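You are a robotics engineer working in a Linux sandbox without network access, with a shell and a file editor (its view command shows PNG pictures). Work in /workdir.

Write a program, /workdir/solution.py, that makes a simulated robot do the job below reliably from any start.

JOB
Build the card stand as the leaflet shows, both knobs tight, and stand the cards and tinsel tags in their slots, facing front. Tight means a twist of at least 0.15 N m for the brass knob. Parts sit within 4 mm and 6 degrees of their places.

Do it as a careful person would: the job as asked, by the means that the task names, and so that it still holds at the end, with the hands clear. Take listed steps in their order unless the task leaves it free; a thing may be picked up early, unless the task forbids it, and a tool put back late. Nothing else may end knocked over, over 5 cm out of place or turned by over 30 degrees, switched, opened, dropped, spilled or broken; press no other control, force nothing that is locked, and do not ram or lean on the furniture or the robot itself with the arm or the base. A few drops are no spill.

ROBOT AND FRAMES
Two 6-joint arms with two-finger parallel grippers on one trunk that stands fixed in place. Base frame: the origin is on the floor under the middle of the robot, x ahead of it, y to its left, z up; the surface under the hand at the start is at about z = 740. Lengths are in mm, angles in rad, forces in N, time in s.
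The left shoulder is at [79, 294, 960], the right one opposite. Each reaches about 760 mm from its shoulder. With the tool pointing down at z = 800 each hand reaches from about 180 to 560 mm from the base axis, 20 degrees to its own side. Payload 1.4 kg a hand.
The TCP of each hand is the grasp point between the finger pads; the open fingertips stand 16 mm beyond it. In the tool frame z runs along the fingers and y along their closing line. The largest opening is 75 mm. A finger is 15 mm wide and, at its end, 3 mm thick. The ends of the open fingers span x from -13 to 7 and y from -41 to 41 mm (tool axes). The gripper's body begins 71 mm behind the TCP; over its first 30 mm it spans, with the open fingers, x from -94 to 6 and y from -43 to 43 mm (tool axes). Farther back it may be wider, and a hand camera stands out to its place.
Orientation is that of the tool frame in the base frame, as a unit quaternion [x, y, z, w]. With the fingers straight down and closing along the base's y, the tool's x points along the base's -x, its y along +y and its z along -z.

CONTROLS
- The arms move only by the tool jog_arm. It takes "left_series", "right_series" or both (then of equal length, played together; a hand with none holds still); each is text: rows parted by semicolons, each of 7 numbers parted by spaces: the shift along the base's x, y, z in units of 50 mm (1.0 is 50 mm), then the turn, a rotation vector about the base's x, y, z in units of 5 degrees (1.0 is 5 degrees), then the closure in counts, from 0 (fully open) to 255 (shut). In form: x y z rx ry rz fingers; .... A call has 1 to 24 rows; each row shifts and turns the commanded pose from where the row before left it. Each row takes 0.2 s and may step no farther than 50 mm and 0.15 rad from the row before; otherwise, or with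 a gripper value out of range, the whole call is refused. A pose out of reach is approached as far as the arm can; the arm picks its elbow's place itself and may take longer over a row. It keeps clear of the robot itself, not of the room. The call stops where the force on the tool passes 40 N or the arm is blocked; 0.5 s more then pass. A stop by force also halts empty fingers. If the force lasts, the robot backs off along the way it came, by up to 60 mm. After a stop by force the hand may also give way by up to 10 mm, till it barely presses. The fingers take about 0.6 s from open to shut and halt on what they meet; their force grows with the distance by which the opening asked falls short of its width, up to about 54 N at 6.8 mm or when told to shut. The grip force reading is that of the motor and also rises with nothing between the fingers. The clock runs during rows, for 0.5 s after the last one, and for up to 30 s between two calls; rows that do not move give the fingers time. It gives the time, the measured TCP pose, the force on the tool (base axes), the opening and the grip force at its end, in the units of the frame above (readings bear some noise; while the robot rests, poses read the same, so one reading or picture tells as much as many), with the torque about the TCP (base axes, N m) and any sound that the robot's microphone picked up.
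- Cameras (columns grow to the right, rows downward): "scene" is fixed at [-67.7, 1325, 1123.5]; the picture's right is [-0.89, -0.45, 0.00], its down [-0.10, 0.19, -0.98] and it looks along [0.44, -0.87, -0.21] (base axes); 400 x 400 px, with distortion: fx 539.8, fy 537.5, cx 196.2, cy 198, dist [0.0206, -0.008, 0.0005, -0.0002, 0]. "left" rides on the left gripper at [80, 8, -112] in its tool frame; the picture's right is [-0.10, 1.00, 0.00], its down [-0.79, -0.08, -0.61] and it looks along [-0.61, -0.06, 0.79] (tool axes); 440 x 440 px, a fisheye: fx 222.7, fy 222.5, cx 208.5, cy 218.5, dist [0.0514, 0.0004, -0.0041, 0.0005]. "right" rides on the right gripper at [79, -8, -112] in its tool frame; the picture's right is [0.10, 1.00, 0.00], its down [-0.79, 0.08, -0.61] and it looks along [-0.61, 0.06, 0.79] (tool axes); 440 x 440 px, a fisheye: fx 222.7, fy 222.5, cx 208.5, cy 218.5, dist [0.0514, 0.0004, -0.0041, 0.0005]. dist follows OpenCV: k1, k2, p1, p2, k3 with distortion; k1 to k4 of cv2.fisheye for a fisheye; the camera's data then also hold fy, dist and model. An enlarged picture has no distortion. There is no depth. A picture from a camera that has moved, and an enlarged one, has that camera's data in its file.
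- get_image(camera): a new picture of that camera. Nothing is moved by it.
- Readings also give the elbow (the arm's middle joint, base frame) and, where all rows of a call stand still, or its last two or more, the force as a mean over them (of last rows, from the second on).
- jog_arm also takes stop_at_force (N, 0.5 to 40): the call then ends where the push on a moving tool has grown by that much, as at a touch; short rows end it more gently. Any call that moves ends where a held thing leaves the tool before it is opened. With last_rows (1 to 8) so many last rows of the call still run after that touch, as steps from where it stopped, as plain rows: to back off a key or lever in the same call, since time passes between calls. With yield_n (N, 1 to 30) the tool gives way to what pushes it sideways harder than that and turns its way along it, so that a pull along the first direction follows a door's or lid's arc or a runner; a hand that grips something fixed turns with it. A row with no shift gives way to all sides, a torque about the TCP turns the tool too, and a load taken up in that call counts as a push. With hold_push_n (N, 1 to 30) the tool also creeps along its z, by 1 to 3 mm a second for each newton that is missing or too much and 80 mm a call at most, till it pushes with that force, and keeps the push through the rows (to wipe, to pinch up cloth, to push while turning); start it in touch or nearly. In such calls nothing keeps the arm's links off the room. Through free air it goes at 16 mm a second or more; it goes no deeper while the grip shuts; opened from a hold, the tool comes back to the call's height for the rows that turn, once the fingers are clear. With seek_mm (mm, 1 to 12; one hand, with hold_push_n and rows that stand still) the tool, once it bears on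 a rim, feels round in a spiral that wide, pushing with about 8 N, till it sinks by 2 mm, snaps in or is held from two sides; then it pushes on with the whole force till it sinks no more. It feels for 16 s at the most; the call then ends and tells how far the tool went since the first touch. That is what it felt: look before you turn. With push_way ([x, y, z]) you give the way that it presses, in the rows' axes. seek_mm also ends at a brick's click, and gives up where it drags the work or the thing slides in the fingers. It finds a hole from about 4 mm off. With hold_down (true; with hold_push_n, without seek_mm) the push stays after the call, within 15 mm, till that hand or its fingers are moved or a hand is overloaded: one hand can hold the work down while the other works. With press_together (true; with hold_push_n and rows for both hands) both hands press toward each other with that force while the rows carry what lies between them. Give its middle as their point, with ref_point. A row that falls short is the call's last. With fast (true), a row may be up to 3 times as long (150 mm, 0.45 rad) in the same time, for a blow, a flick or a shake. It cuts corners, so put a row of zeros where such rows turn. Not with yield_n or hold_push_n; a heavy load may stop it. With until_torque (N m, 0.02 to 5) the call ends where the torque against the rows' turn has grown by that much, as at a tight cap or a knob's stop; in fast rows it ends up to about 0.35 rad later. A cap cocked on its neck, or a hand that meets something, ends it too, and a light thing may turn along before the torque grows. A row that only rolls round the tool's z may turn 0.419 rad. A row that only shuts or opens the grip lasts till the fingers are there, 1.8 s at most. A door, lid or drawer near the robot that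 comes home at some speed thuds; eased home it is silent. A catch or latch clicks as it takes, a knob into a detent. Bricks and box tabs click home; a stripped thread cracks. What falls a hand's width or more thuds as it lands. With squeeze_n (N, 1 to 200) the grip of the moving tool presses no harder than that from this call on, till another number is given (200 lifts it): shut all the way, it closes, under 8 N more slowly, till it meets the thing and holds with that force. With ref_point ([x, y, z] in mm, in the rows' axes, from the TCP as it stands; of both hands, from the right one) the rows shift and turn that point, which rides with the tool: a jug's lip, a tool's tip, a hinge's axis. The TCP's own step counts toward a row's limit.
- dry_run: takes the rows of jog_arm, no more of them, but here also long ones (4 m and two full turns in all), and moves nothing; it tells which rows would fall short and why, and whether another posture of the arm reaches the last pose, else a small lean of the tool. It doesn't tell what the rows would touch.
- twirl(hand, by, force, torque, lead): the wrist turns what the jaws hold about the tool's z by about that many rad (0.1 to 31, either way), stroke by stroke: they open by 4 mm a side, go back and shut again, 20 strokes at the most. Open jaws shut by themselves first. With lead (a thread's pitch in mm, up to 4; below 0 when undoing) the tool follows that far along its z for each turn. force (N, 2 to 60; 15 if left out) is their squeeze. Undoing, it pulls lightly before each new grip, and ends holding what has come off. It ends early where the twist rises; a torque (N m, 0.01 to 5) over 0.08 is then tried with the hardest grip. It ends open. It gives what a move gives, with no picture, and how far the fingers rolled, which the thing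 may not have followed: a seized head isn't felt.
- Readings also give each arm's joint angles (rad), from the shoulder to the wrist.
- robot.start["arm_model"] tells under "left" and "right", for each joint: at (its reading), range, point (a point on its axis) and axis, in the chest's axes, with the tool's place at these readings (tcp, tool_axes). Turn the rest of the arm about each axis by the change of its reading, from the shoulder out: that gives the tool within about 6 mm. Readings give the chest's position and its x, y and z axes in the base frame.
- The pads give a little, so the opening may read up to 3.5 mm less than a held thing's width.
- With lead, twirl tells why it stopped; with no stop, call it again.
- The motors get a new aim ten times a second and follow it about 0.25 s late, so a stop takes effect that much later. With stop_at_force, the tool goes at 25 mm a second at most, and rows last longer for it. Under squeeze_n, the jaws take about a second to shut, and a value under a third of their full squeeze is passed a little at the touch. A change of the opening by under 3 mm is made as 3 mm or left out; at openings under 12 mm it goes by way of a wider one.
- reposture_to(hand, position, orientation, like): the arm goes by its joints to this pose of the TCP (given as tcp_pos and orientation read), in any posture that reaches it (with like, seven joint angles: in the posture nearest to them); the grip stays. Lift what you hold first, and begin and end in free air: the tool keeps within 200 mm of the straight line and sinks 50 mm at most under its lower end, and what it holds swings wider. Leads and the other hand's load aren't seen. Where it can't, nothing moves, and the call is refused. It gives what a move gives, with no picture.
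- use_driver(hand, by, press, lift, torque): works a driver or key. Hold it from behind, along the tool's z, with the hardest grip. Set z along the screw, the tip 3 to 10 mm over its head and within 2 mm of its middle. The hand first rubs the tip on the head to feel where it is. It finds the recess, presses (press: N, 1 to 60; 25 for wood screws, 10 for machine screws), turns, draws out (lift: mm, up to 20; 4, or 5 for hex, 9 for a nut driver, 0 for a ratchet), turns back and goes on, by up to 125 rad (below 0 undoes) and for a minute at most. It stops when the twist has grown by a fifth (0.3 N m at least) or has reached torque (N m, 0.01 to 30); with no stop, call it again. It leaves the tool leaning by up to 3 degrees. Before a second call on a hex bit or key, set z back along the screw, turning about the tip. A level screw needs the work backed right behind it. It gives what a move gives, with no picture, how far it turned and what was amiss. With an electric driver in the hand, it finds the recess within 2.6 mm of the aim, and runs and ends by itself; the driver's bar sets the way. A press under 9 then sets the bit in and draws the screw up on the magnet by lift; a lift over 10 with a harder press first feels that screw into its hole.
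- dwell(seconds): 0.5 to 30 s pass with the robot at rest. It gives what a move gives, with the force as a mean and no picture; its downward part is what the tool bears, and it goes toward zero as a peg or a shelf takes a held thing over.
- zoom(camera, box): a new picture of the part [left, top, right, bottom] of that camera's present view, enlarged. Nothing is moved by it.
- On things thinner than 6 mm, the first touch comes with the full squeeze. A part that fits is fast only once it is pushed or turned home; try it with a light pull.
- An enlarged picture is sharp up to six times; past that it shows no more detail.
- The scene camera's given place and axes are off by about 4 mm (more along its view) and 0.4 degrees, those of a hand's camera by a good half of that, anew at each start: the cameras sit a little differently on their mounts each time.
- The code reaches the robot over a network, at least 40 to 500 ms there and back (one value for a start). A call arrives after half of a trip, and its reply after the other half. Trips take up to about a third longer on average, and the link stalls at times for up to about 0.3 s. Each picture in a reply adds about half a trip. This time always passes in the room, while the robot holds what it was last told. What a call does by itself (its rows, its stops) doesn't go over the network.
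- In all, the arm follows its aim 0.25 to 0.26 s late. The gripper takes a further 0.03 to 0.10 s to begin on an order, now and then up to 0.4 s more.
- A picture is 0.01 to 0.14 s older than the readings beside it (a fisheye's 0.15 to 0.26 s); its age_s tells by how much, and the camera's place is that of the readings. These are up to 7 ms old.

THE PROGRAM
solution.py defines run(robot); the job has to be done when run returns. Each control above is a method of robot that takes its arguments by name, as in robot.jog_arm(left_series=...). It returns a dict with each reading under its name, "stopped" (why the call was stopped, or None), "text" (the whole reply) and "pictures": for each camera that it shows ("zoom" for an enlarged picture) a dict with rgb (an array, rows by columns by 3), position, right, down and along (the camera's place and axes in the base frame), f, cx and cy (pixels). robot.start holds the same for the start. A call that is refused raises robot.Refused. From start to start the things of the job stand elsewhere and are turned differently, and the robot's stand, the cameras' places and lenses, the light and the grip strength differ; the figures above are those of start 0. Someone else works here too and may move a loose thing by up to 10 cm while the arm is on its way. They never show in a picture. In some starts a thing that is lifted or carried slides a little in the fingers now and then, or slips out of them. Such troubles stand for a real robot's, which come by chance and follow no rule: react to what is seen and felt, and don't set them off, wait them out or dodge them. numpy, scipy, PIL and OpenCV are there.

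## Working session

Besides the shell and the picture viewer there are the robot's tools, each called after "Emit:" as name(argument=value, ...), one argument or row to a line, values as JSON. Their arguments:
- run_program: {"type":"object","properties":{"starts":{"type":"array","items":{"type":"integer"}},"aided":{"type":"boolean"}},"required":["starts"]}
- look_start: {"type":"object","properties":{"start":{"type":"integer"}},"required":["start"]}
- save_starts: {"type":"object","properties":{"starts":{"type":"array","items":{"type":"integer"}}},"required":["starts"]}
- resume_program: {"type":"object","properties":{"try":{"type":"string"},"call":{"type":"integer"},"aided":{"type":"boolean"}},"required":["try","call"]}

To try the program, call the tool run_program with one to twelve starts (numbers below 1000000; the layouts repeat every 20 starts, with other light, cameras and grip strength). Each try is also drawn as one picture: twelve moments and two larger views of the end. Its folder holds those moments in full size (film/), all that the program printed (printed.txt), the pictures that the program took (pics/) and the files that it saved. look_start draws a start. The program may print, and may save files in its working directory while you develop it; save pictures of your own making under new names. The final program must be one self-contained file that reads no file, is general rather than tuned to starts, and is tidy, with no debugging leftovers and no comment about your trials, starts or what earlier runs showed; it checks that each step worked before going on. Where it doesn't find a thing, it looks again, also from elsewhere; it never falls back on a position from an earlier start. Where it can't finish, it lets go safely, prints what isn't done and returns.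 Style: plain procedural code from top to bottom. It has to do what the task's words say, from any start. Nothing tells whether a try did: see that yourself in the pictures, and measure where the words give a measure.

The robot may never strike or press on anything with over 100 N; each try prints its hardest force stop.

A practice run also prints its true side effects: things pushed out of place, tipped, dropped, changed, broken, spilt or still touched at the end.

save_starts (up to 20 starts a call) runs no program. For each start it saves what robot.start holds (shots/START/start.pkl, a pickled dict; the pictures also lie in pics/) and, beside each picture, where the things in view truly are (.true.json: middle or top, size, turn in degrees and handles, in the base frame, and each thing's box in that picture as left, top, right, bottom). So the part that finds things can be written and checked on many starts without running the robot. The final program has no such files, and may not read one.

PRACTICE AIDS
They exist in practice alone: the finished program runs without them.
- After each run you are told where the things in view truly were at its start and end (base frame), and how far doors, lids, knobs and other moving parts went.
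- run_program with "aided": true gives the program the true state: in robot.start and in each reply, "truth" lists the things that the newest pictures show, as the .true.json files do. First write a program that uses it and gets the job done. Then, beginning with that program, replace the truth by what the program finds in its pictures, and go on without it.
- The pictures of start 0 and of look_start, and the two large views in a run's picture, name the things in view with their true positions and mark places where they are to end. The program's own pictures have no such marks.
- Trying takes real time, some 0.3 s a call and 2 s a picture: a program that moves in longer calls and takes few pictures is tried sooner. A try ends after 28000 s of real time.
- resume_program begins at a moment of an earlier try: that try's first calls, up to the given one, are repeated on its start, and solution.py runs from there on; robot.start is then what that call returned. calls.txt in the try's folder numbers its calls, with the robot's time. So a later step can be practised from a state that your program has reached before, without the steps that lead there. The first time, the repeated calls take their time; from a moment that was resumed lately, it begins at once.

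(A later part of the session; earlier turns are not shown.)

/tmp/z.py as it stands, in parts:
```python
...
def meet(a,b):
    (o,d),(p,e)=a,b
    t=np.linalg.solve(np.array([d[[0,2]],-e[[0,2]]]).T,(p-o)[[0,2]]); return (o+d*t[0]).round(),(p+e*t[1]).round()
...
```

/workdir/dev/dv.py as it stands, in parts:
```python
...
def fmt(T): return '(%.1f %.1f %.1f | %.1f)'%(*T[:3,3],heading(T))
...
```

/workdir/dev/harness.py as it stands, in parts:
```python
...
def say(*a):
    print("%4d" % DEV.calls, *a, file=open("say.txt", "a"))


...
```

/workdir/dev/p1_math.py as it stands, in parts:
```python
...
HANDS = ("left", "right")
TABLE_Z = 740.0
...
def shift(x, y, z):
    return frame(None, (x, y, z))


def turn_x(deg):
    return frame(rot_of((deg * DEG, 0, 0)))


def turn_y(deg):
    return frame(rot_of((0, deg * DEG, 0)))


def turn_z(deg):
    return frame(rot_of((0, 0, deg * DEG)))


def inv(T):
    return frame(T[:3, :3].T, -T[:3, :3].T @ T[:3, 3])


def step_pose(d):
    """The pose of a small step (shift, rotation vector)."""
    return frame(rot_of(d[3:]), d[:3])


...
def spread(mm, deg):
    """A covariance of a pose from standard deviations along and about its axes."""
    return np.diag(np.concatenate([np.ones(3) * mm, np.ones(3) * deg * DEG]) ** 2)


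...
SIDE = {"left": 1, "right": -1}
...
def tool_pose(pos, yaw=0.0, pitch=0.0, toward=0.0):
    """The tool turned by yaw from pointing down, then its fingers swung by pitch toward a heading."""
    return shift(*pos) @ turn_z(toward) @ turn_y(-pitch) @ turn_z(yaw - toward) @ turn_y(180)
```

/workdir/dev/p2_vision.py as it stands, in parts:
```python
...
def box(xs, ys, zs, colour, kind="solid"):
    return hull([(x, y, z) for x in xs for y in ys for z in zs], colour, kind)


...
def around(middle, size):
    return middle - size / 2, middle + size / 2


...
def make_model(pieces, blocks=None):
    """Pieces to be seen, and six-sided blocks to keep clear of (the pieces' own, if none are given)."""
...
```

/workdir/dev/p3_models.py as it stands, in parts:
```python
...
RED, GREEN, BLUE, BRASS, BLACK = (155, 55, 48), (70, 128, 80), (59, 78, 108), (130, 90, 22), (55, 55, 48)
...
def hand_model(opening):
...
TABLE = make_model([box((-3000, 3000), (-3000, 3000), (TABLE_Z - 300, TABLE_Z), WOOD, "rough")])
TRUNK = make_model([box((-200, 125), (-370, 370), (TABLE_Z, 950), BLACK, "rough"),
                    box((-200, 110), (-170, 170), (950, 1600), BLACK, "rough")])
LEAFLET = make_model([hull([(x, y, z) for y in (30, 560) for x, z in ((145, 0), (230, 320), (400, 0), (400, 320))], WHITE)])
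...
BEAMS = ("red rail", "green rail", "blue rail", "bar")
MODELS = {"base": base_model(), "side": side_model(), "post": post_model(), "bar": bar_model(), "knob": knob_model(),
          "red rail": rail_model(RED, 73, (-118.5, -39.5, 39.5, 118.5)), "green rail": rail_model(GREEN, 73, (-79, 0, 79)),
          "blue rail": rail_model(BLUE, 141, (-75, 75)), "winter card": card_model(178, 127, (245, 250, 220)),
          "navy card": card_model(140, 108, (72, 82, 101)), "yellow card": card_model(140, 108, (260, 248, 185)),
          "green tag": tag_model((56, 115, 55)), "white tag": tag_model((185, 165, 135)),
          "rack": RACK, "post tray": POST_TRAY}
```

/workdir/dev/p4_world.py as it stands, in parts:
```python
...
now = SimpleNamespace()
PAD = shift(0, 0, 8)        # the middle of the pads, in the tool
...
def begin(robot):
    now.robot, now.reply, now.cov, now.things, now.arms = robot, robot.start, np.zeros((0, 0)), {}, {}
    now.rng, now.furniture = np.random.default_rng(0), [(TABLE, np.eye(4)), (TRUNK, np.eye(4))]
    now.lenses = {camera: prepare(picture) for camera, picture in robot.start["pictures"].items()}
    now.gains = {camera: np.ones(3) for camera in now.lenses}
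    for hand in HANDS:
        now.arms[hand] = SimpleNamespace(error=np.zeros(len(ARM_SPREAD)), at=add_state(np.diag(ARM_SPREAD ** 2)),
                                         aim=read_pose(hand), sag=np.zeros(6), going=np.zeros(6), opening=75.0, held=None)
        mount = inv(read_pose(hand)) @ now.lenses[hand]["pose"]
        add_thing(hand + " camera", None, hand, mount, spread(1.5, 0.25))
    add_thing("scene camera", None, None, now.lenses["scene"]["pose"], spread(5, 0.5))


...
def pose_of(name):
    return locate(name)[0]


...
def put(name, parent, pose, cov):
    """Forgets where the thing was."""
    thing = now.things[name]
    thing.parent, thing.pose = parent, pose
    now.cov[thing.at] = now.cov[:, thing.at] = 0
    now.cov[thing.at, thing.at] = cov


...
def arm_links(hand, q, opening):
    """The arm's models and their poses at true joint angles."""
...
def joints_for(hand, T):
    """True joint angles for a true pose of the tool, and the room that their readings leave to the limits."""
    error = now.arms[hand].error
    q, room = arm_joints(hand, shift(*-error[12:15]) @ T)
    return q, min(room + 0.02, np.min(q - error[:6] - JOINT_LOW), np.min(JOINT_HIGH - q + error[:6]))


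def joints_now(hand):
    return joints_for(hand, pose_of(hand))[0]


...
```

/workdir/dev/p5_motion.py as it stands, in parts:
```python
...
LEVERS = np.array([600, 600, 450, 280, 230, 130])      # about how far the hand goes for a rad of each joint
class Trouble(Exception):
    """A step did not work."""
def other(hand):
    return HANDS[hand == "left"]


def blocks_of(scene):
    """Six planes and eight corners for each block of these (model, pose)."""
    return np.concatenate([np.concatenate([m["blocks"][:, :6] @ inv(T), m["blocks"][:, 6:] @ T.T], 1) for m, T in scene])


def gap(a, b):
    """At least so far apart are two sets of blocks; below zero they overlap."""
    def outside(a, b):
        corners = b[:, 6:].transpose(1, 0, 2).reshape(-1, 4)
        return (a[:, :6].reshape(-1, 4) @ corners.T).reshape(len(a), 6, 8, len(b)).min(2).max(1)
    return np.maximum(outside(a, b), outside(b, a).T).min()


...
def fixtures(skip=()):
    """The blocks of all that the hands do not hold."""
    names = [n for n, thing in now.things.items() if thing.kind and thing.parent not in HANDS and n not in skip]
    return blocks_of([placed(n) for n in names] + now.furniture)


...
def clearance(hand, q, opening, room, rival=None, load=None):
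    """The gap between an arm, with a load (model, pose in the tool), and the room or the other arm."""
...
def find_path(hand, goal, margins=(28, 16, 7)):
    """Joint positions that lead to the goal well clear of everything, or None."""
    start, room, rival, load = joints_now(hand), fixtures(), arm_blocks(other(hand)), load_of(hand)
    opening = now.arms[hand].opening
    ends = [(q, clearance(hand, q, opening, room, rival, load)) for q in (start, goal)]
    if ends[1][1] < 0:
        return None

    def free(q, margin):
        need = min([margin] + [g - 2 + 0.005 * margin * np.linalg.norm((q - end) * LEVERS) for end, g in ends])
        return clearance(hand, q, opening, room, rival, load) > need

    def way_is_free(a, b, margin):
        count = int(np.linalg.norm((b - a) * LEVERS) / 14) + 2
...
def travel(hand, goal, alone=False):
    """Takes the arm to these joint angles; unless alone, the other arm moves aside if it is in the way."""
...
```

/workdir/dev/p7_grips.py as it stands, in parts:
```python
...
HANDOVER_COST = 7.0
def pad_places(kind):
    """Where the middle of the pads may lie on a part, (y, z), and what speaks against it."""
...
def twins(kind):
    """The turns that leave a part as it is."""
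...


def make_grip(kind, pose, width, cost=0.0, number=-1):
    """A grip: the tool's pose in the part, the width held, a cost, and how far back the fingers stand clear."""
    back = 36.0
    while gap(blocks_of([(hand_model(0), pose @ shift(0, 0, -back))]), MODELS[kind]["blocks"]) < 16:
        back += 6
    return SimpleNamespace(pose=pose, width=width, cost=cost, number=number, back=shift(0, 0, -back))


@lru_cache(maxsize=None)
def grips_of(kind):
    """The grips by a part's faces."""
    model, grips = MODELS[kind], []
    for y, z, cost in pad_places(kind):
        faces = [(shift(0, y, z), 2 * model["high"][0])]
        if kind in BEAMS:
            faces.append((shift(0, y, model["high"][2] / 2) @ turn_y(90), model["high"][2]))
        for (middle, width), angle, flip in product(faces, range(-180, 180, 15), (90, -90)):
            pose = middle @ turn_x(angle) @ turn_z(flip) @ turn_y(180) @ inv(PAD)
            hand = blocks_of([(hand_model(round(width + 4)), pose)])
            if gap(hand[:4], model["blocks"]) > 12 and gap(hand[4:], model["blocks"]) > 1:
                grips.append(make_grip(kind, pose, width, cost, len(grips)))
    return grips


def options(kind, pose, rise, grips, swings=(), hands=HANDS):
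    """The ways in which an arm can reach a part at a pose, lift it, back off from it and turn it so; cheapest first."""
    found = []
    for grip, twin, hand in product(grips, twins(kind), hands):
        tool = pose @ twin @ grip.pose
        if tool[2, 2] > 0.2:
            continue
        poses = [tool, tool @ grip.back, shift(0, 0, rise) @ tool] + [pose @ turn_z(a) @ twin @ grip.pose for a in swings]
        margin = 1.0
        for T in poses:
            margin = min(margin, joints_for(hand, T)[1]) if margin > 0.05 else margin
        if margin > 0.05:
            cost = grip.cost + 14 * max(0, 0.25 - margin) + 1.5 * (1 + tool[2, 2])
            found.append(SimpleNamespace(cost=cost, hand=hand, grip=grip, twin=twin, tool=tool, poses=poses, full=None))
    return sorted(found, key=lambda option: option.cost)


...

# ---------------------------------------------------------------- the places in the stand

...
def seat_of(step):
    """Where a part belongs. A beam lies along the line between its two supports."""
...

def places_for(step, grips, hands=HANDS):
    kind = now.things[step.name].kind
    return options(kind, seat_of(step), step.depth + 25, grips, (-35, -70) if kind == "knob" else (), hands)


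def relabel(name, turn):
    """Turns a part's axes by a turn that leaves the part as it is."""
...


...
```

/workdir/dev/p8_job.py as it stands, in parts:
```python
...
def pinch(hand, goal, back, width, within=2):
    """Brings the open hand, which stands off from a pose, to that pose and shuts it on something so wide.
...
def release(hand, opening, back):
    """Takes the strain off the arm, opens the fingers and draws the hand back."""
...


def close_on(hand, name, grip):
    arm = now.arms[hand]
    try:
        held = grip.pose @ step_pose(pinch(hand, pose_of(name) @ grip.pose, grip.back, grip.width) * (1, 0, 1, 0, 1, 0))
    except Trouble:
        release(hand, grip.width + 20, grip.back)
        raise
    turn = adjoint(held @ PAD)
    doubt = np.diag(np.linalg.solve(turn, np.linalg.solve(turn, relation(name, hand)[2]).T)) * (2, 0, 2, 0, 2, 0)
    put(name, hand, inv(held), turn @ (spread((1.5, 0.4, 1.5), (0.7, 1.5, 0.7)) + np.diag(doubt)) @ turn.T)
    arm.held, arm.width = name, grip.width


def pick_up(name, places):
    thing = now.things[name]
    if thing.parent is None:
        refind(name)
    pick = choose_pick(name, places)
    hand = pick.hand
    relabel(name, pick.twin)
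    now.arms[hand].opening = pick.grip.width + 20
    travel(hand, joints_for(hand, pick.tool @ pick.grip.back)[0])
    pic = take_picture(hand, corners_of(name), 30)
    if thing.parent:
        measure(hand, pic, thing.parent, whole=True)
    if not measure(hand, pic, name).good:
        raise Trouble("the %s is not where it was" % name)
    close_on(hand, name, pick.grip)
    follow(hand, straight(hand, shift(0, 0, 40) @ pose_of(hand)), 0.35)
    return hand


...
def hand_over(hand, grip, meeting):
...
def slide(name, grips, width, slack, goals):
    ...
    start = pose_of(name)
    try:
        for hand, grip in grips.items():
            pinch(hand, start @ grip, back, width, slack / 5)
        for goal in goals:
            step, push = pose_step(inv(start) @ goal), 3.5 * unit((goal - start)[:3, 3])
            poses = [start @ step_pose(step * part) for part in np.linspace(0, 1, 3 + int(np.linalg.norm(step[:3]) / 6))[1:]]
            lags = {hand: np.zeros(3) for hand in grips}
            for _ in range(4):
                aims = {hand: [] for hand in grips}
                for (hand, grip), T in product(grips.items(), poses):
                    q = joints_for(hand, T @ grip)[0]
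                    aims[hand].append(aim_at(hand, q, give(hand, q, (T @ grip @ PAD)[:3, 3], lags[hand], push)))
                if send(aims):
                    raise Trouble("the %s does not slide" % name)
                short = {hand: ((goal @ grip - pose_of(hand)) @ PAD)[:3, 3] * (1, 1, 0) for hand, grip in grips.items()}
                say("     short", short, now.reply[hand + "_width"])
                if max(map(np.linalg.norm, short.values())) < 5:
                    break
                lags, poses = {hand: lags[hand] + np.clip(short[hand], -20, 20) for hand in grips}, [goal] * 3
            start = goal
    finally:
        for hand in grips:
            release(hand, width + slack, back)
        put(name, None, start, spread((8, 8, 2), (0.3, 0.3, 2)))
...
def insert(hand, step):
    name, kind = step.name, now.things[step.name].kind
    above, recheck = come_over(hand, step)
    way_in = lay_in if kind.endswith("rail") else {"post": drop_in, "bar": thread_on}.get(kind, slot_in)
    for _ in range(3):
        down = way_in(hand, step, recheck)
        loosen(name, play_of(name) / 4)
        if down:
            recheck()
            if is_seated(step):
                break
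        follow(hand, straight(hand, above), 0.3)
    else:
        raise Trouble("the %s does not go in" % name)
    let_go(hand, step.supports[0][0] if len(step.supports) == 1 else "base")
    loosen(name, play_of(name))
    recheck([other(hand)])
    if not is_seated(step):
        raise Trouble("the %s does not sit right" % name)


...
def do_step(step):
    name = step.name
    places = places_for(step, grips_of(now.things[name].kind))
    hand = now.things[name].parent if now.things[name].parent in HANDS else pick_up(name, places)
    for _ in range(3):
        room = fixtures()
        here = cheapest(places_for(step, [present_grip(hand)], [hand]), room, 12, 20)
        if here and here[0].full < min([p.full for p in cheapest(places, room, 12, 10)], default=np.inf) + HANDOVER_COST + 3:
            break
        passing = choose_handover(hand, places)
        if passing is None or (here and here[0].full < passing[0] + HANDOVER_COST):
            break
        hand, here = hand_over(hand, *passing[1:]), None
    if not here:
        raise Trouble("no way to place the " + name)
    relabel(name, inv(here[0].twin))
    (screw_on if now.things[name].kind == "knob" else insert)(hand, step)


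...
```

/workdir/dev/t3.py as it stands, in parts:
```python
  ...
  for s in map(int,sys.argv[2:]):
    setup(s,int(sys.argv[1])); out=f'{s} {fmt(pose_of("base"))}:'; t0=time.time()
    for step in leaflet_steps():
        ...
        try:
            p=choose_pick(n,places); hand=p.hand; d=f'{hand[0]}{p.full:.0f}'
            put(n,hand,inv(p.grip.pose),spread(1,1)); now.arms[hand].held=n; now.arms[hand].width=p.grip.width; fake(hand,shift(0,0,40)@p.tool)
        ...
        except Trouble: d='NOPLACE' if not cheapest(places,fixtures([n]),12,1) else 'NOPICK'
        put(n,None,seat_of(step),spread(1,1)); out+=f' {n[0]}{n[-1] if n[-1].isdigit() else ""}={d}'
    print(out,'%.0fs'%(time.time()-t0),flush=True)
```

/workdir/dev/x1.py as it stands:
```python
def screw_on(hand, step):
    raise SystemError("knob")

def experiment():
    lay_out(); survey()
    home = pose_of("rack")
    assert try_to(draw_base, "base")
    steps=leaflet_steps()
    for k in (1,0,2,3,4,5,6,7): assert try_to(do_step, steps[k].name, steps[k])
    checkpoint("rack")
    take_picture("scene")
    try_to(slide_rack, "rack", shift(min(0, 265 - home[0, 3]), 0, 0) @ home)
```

```bash
cd /workdir/dev
python3 - <<'E'
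def sub(f,a,b,cnt=1):
    s=open(f).read(); assert a in s,(f,a); open(f,'w').write(s.replace(a,b,cnt))
sub('p3_models.py','''TRUNK = make_model([box((-200, 125), (-370, 370), (TABLE_Z, 950), BLACK, "rough"),
                    box((-200, 110), (-170, 170), (950, 1600), BLACK, "rough")])''','''TRUNK = make_model([box((-200, 165), (-410, 410), (772, 864), BLACK, "rough"), box((-200, 100), (-70, 70), (864, 1600), BLACK, "rough")]
                   + [box((15, 105), around(y, 90), (864, 950), BLACK, "rough") for y in (-300, 300)])''')
sub('p5_motion.py','if ends[1][1] < 0:','if ends[1][1] < -3:')
s=open('p7_grips.py').read()
a=s.index('def make_grip('); b=s.index('# ---------------------------------------------------------------- the places in the stand')
s=s[:a]+'''def make_grip(kind, pose, width, cost=0.0, number=-1):
    """A grip: the tool's pose in the part, the width held, a cost, and how far back the fingers stand clear."""
    back = 36.0
    while gap(blocks_of([(hand_model(0), pose @ shift(0, 0, -back))]), MODELS[kind]["blocks"]) < 16:
        back += 6
    return SimpleNamespace(pose=pose, width=width, cost=cost, number=number, back=shift(0, 0, -back))


@lru_cache(maxsize=None)
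def grips_of(kind):
    """The grips by a part's faces."""
    model, grips = MODELS[kind], []
    for y, z, cost in pad_places(kind):
        faces = [(shift(0, y, z), 2 * model["high"][0])]
        if kind in BEAMS:
            faces.append((shift(0, y, model["high"][2] / 2) @ turn_y(90), model["high"][2]))
        for (middle, width), angle, flip in product(faces, range(-180, 180, 15), (90, -90)):
            pose = middle @ turn_x(angle) @ turn_z(flip) @ turn_y(180) @ inv(PAD)
            hand = blocks_of([(hand_model(round(width + 4)), pose)])
            if gap(hand[:4], model["blocks"]) > 12 and gap(hand[4:], model["blocks"]) > 1:
                grips.append(make_grip(kind, pose, width, cost, len(grips)))
    return grips


def options(kind, pose, rise, grips, hands=HANDS, swings=(), askew=0, leeway=0):
    """The ways in which an arm can reach a part at a pose, lift it, back off from it and swing it about its axis;
    cheapest first. A hand that stands askew about that axis rolls the part as it shuts."""
    found = []
    for grip, twin, hand in product(grips, twins(kind), hands):
        tool = pose @ turn_z(askew) @ twin @ grip.pose
        if tool[2, 2] > 0.2:
            continue
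        poses = [tool, tool @ grip.back, shift(0, 0, rise) @ tool] + [pose @ turn_z(a) @ twin @ grip.pose for a in swings]
        margin, least = 1.0, 0.06 - 0.015 * leeway
        for T in poses:
            margin = min(margin, joints_for(hand, T)[1]) if margin > least else margin
        if margin > least:
            cost = grip.cost + 14 * max(0, 0.25 - margin) + 1.5 * (1 + tool[2, 2]) + abs(askew) / 4
            found.append(SimpleNamespace(cost=cost, hand=hand, grip=grip, twin=twin, tool=tool, poses=poses, askew=askew,
                                         leeway=leeway, full=None))
    return sorted(found, key=lambda option: option.cost)


def full_cost(option, room, slacks):
    """An option's cost with its nearness to other things, with the jaws wider than the part by the best of some slacks."""
    if option.full is None:
        option.full = np.inf
        for k, slack in enumerate(slacks):
            least, opening = 10.0, option.grip.width + slack
            for T in option.poses + [option.tool @ shift(0, 0, -20)]:
                if least > 1 - option.leeway:
                    least = min(least, clearance(option.hand, joints_for(option.hand, T)[0], opening, room))
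            cost = option.cost + 0.45 * (10 - least) + 2 * k
            if least > 1 - option.leeway and cost < option.full:
                option.full, option.opening = cost, opening
            if least > 6:
                break
    return option.full


def cheapest(choices, room, slacks, count):
    found = []
    for option in choices:
        if len(found) >= count:
            break
        if full_cost(option, room, slacks) < np.inf:
            found.append(option)
    return sorted(found, key=lambda option: option.full)


def present_grip(hand):
    """The grip in which a hand holds its part."""
    thing = now.things[now.arms[hand].held]
    return make_grip(thing.kind, inv(thing.pose), now.arms[hand].width)


# ---------------------------------------------------------------- passing a part from hand to hand

def crowding(held, grip):
    """What speaks against taking a part in one grip from a hand that holds it in another."""
    holder = blocks_of([(hand_model(round(held.width + 16)), held.pose)])
    apart = min(gap(holder, blocks_of([(hand_model(round(grip.width + 20)), grip.pose @ back)])) for back in (np.eye(4), grip.back))
    return 0.25 * max(0, 20 - apart) if apart > (6 if held.number < 0 else 10) else np.inf


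def meeting_place(hand, held, grip, kind):
    """Joint angles at which this hand can pass a part from one grip to the other hand's, or None."""
    taker, room, load = other(hand), fixtures(), (MODELS[kind], inv(held.pose))
    between = inv(held.pose) @ grip.pose
    starts = joints_now(hand), joints_now(taker)

    def rate(T):
        (own, own_margin), (q, margin) = joints_for(hand, T), joints_for(taker, T @ between)
        margin = min(margin, own_margin)
        if margin > 0.12:
            margin = min(margin, joints_for(taker, T @ between @ grip.back)[1], joints_for(hand, T @ held.back)[1])
        way = np.linalg.norm((own - starts[0]) * LEVERS) + np.linalg.norm((q - starts[1]) * LEVERS)
        return way / 800 + 10 * max(0, 0.45 - margin) + np.linalg.norm(T[:3, 3] - (380, -40, 1020)) / 200, margin, T, own, q

    found = [rate(T) for T in now.meetings[hand]]
    for _ in range(300):
        toward, pitch = -SIDE[hand] * now.rng.uniform(-20, 110), now.rng.uniform(0, 110)
        found.append(rate(tool_pose(now.rng.uniform((280, -250, 900), (500, 150, 1150)), toward + now.rng.uniform(-120, 120), pitch, toward)))
    for size in (1.0, 0.5):
        found.sort(key=lambda f: f[0])
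        if found[0][1] < -0.3 * size:
            return None
        found += [rate(f[2] @ step_pose(now.rng.normal(size=6) * np.repeat((50, 0.3), 3) * size)) for f in found[:25] * 6]
    for _, _, T, own, q in sorted((f for f in found if f[1] > 0.12), key=lambda f: f[0])[:80]:
        mine, its = arm_links(hand, own, held.width), arm_links(taker, q, grip.width + 20)
        behind = joints_for(taker, T @ between @ grip.back)[0]
        if (min(gap(blocks_of(mine[1:]), blocks_of(its)), gap(blocks_of(mine), blocks_of(its[1:]))) > 15
                and clearance(hand, own, held.width, room, None, load) > 25 and clearance(taker, q, 50, room) > 25
                and clearance(taker, behind, 50, room) > 20):
            now.meetings[hand] = now.meetings[hand][-20:] + [T]
            return own
    return None


def plan_passing(kind, starts, places, best):
    """The cheapest way from one of these holds to one of these places by one or two handovers, if it costs less
    than best: (cost, the hold to start from, the other hand's grip, where they meet)."""
    def turned(grip):
        return [SimpleNamespace(**dict(vars(grip), pose=twin @ grip.pose)) for twin in twins(kind)]

    ways = [(start.full + place.full + HANDOVER_COST, start, place.grip, None)
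            for start, place in product(starts, places) if start.hand != place.hand]
    ways += [(start.full + place.full + 2 * HANDOVER_COST + middle.cost + now.rng.random(), start, middle, place.grip)
             for start, place in product(starts[:6], places[:8]) if start.hand == place.hand for middle in grips_of(kind)]
    tried = 0
    for cost, start, first, last in sorted(ways, key=lambda way: way[0]):
        if cost >= best[0] - 0.5 or tried > (60 if best[0] == np.inf else 12):
            break
        for grip, after in product(turned(first), turned(last) if last else [None]):
            total = cost + crowding(start.grip, grip)
            if after and total < best[0]:
                total += crowding(grip, after)
            if total < best[0] - 0.5:
                tried += 1
                meeting = meeting_place(start.hand, start.grip, grip, kind)
                if meeting is not None and (not after or meeting_place(other(start.hand), grip, after, kind) is not None):
                    best = total, start, grip, meeting
    return best


def choose_pick(name, places):
    """The best way to pick a part up, with a view to placing it in one of these ways."""
    kind, room, best = now.things[name].kind, fixtures([name]), (np.inf, None)
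    for askews in [(0,), (-12, 12, -22, 22)][:1 + (kind == "post")]:
        picks = sorted((pick for a in askews for pick in options(kind, pose_of(name), 35, grips_of(kind), askew=a)), key=lambda p: p.cost)
        by_grip = {}
        for place in places:
            by_grip.setdefault((place.hand, place.grip.number), []).append(place)
        pairs = [(pick, place) for pick in picks for place in by_grip.get((pick.hand, pick.grip.number), [])]
        for pick, place in sorted(pairs, key=lambda pair: pair[0].cost + pair[1].cost):
            if pick.cost + place.cost >= best[0]:
                break
            if full_cost(place, room, [12]) < np.inf:
                best = min(best, (full_cost(pick, room, [20, 10]) + place.full, pick), key=lambda b: b[0])
        if picks and places and kind != "knob" and best[0] > picks[0].cost + places[0].cost + HANDOVER_COST:
            best = plan_passing(kind, cheapest(picks, room, [20, 10], 120), cheapest(places, room, [12], 40), best)
        if best[0] < np.inf:
            return best[1]
    raise Trouble("no grip on the " + name)


def choose_handover(hand, step, places):
    """How the hand can place the part that it holds, or else the other hand's grip on it and where they meet."""
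    kind, room, held = now.things[step.name].kind, fixtures(), present_grip(hand)
    here = cheapest(places_for(step, [held], [hand], leeway=3), room, [12], 20)
    best = (here[0].full - 4 if here else np.inf, None, None, None)
    if kind != "knob":
        best = plan_passing(kind, [SimpleNamespace(hand=hand, grip=held, full=0.0)], cheapest(places, room, [12], 40), best)
    if best[0] == np.inf:
        raise Trouble("no way to place the " + step.name)
    return (None, *best[2:]) if best[1] else (here[0], None, None)


'''+s[b:]
s=s.replace('''def places_for(step, grips, hands=HANDS):
    kind = now.things[step.name].kind
    return options(kind, seat_of(step), step.depth + 25, grips, (-35, -70) if kind == "knob" else (), hands)''','''def places_for(step, grips, hands=HANDS, leeway=0):
    kind = now.things[step.name].kind
    return options(kind, seat_of(step), step.depth + 23, grips, hands, (-35, -70) if kind == "knob" else (), leeway=leeway)''')
open('p7_grips.py','w').write(s)
sub('p4_world.py','''    now.lenses = {''','''    now.meetings = {hand: [] for hand in HANDS}
    now.lenses = {''')
s=open('p8_job.py').read()
a=s.index('    for _ in range(3):\n        room = fixtures()'); b=s.index('    (screw_on if')
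s=s[:a]+'''    for _ in range(4):
        place, grip, meeting = choose_handover(hand, step, places)
        if place:
            break
        hand = hand_over(hand, grip, meeting)
    else:
        raise Trouble("no way to place the " + name)
    relabel(name, inv(place.twin))
'''+s[b:]
s=s.replace('''def close_on(hand, name, grip):
    arm = now.arms[hand]
    try:
        held = grip.pose @ step_pose(pinch(hand, pose_of(name) @ grip.pose, grip.back, grip.width) * (1, 0, 1, 0, 1, 0))
    except Trouble:
        release(hand, grip.width + 20, grip.back)
        raise
''','''def close_on(hand, name, grip, askew=0):
    arm, opening = now.arms[hand], now.arms[hand].opening
    try:
        off = pinch(hand, pose_of(name) @ turn_z(askew) @ grip.pose, grip.back, grip.width)
    except Trouble:
        release(hand, opening, grip.back)
        raise
    held = grip.pose @ step_pose(off * (1, 0, 1, 0, 1, 0))
''')
s=s.replace('''now.arms[hand].opening = pick.grip.width + 20
    travel(hand, joints_for(hand, pick.tool''','''now.arms[hand].opening = pick.opening
    travel(hand, joints_for(hand, pick.tool''').replace('close_on(hand, name, pick.grip)','close_on(hand, name, pick.grip, pick.askew)').replace('shift(0, 0, 40) @ pose_of(hand)','shift(0, 0, 35) @ pose_of(hand)')
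open('p8_job.py','w').write(s)
s=open('t3.py').read()
a=s.index('            for _ in range(3):'); b=s.index('        except Trouble')
s=s[:a]+'''            for _ in range(4):
                place,grip,meeting=choose_handover(hand,step,places)
                if place: break
                now.arms[hand].held=None; hand=other(hand); put(n,hand,inv(grip.pose@step_pose(now.rng.normal(size=6)*(1,0,1,0,.01,0))),spread(1,1)); now.arms[hand].held=n; now.arms[hand].width=grip.width; d+='H'
            d+=f'>{place.full:.0f}/{np.degrees(np.arccos(-place.tool[2,2])):.0f}' if place else '>X'
'''+'''        except Trouble as t: d+='!!'+str(t)[:8]
        for arm in now.arms.values(): arm.held=None
'''+s[s.index("        put(n,None,seat_of"):]
s=s.replace("        try:\n","        d=''\n        try:\n").replace('>285','>265').replace('=265','=245').replace("d=f'{hand[0]}{p.full:.0f}'","d=f'{hand[0]}{p.full:.0f}'+('a' if p.askew else '')").replace("{fmt(pose_of(\"base\"))}","")
open('t3.py','w').write(s)
sub('x1.py','265','245')
E
(python3 t3.py 1 0 1 2 3 4 5 6 7 8 9 > /tmp/a.txt 2>&1 &  python3 t3.py 1 10 11 12 13 14 15 16 17 18 19 > /tmp/b.txt 2>&1; wait); cat /tmp/a.txt /tmp/b.txt | sed 's/\/[0-9]*//g'
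```

```text
0 : s0=r1H>2 s1=r0>0 r=l0>0 g=l0>0 b=r4>0 p0=r9H>0 p1=l10>2 b=l0H>1 k0=l4>2 k1=r4>2 w=r2H>2 n=r0H>0 y=r0>5 t0=l2>2 t3=r0>3 t5=r0>2 t1=l0>0 t2=r0>2 t4=r0>2 t6=r0>0 9s
1 : s0=r4>0 s1=r0>0 r=l0>0 g=l3>0 b=!!no grip  p0=r9H>0 p1=l9H>0 b=l0H>1 k0=l4>2 k1=r3>2 w=r2H>2 n=r0H>1 y=r0HH>3 t0=l5>2 t3=r0>3 t5=r0>2 t1=l1>1 t2=r0>2 t4=r0>0 t6=r0>0 8s
2 : s0=r4>0 s1=r0>0 r=l1>2 g=l0>1 b=l3>0 p0=r9H>0 p1=l9H>0 b=l0H>1 k0=l4>2 k1=r3>2 w=r2H>1 n=r0H>1 y=r0HH>6 t0=r1H>2 t3=r0>4 t5=r0>2 t1=l1>1 t2=r0>2 t4=r0>0 t6=r0>0 9s
3 : s0=r1H>1 s1=r0>0 r=l4>0 g=l0>0 b=l0>0 p0=r10H>0 p1=l9H>0 b=l1H>1 k0=l4>2 k1=r4>2 w=r2HH>1 n=l2H>4 y=r0HH>0 t0=l1>4 t3=l0>3 t5=r0>3 t1=l0>0 t2=l0>2 t4=r0>2 t6=r0>0 9s
4 : s0=r1H>1 s1=r0>0 r=l0>0 g=l0>0 b=l0>0 p0=r10H>0 p1=l9H>0 b=l0H>1 k0=l4>2 k1=r4>2 w=r2HH>2 n=r0H>3 y=r0HH>0 t0=l2>2 t3=r0>5 t5=r0>3 t1=l0>0 t2=r0>2 t4=r0>2 t6=r0>0 14s
5 : s0=r1H>0 s1=r0>0 r=l0>0 g=l0>0 b=l0>0 p0=r9H>0 p1=l9H>0 b=l4>3 k0=l4>2 k1=r3>2 w=r1HH>1 n=r2H>2 y=r0>4 t0=l3>4 t3=l0>3 t5=r0>3 t1=l0>0 t2=r0>2 t4=r0>2 t6=r0>0 8s
6 : s0=r1H>1 s1=r0>0 r=l0>0 g=l0>0 b=l0>0 p0=r10H>0 p1=l9H>0 b=l0H>1 k0=l4>2 k1=r4>2 w=r3HH>2 n=r0H>2 y=r9>5 t0=l2>2 t3=r0>4 t5=r0>3 t1=l0>0 t2=r0>2 t4=r0>2 t6=r0>0 10s
7 : s0=r1H>2 s1=r0>0 r=l0>0 g=l0>0 b=l0>0 p0=r9H>0 p1=l10>2 b=l0H>1 k0=l4>2 k1=r4>2 w=r2H>3 n=r1H>1 y=r3>5 t0=l2>2 t3=r0>3 t5=r0>2 t1=l0>0 t2=r0>2 t4=r0>2 t6=r0>0 7s
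8 : s0=r1H>1 s1=r0>0 r=l0>0 g=l6H>0 b=l0>0 p0=r9H>0 p1=l10>2 b=l0H>1 k0=l4>2 k1=r4>2 w=r2HH>2 n=r0H>2 y=r3>5 t0=l2>2 t3=r0>4 t5=r0>3 t1=l0>0 t2=r0>2 t4=r0>2 t6=r0>0 10s
9 : s0=r1H>0 s1=r0>0 r=l0>0 g=l2>0 b=l0>0 p0=l12HH>0 p1=l10H>0 b=l3>3 k0=!!no grip  k1=l4>2 w=r1HH>1 n=r2H>2 y=r3>5 t0=l1>4 t3=l0>3 t5=r0>3 t1=l0>0 t2=l0>2 t4=r0>2 t6=r0>0 17s
10 : s0=r1H>2 s1=r0>0 r=l0>0 g=l0>0 b=l0>2 p0=r9H>0 p1=l10>2 b=l0H>1 k0=l4>2 k1=r4>2 w=r2H>2 n=r0H>1 y=r0HH>1 t0=l2>2 t3=r0>3 t5=r0>3 t1=l0>0 t2=r0>2 t4=r0>2 t6=r0>0 10s
11 : s0=r1H>1 s1=r0>0 r=l0>0 g=l0>0 b=l0>0 p0=r10H>0 p1=l9H>0 b=l0H>1 k0=l4>2 k1=r4>3 w=r1HH>1 n=l5H>4 y=r2H>5 t0=l0>3 t3=l0>3 t5=r0>5 t1=l0>0 t2=l0>2 t4=r0>2 t6=r0>0 9s
12 : s0=r1H>2 s1=r0>0 r=l0>0 g=l0>0 b=l0>0 p0=r9H>0 p1=l10>2 b=l0H>1 k0=l4>2 k1=r3>3 w=r3HH>2 n=r0H>1 y=r2>5 t0=l2>2 t3=r0>3 t5=r0>3 t1=l0>0 t2=r0>2 t4=r0>2 t6=r0>0 10s
13 : s0=r1H>0 s1=r0>0 r=l0>0 g=l0>0 b=l0>0 p0=r10H>0 p1=l10>2 b=l0H>1 k0=l4>2 k1=r3>2 w=r2HH>1 n=r2H>3 y=r0>4 t0=l0>3 t3=l0>3 t5=r0>2 t1=l0>0 t2=r0>2 t4=r0>2 t6=r0>0 8s
14 : s0=r4>2 s1=r0>0 r=l1>1 g=l0>1 b=l3>0 p0=r9H>0 p1=l9H>0 b=l1H>1 k0=l4>2 k1=r4>2 w=r2H>4 n=r0H>1 y=r0HH>4 t0=r1H>2 t3=r2>3 t5=r0>3 t1=l1>1 t2=r0>2 t4=r0>2 t6=r0>0 10s
15 : s0=r1H>1 s1=r0>1 r=l0>0 g=l3>0 b=l0>0 p0=l11>1 p1=l10>2 b=l0H>1 k0=l4>2 k1=r4>4 w=r0HH>1 n=l3H>4 y=r2H>6 t0=l0>2 t3=l0>2 t5=l1>4 t1=l0>0 t2=l0>2 t4=r0>2 t6=r0>0 8s
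16 : s0=r1H>1 s1=r0>0 r=l0>0 g=l0>0 b=l0>0 p0=r9H>0 p1=l10>2 b=l0H>1 k0=l3>2 k1=r4>2 w=r2HH>1 n=r1H>2 y=r3>2 t0=l2>2 t3=r0>4 t5=r0>3 t1=l0>0 t2=r0>2 t4=r0>2 t6=r0>0 10s
17 : s0=r4>0 s1=r0>0 r=l1>0 g=l0>0 b=l1>1 p0=r9H>0 p1=l9H>0 b=l0H>1 k0=l4>2 k1=r3>2 w=r2H>2 n=r0H>1 y=r4>5 t0=r1H>2 t3=r0>3 t5=r0>2 t1=l1>1 t2=r0>2 t4=r0>1 t6=r0>0 8s
18 : s0=r1H>0 s1=r0>0 r=l0>0 g=l0>0 b=l0>0 p0=r10H>0 p1=l10>2 b=l0H>1 k0=l4>2 k1=l4>2 w=r1HH>1 n=r1H>2 y=r1>4 t0=l0>3 t3=l0>3 t5=r0>3 t1=l0>0 t2=l0>2 t4=r0>2 t6=r0>0 8s
19 : s0=r4>0 s1=r0>0 r=l0>0 g=l0>0 b=l0>0 p0=r17aH>0 p1=l9H>0 b=l1H>1 k0=!!no grip  k1=r3>3 w=r3H>3 n=r0H>1 y=r0>4 t0=r0>3 t3=r0>2 t5=r0>2 t1=l0>0 t2=r0>2 t4=r0>2 t6=r0>0 10s
```

```bash
cd /workdir; ls dev; wc -l dev/p*.py; cat dev/x1.py
```

```text
devlib.py
dv.py
e1.py
harness.py
lk.py
mk.py
mont.py
old
p1_math.py
p2_vision.py
p3_models.py
p4_world.py
p5_motion.py
p6_look.py
p7_grips.py
p8_job.py
p9_run.py
t1.py
t2.py
t3.py
t4.py
t5.py
t6.py
t7.py
t8.py
tt.py
x1.py
x2.py
x3.py
x4.py
x5.py
  154 dev/p1_math.py
  304 dev/p2_vision.py
   99 dev/p3_models.py
  178 dev/p4_world.py
  263 dev/p5_motion.py
  253 dev/p6_look.py
  261 dev/p7_grips.py
  331 dev/p8_job.py
    8 dev/p9_run.py
 1851 total
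def screw_on(hand, step):
    raise SystemError("knob")

def experiment():
    lay_out(); survey()
    home = pose_of("rack")
    assert try_to(draw_base, "base")
    steps=leaflet_steps()
    for k in (1,0,2,3,4,5,6,7): assert try_to(do_step, steps[k].name, steps[k])
    checkpoint("rack")
    take_picture("scene")
    try_to(slide_rack, "rack", shift(min(0, 245 - home[0, 3]), 0, 0) @ home)
```

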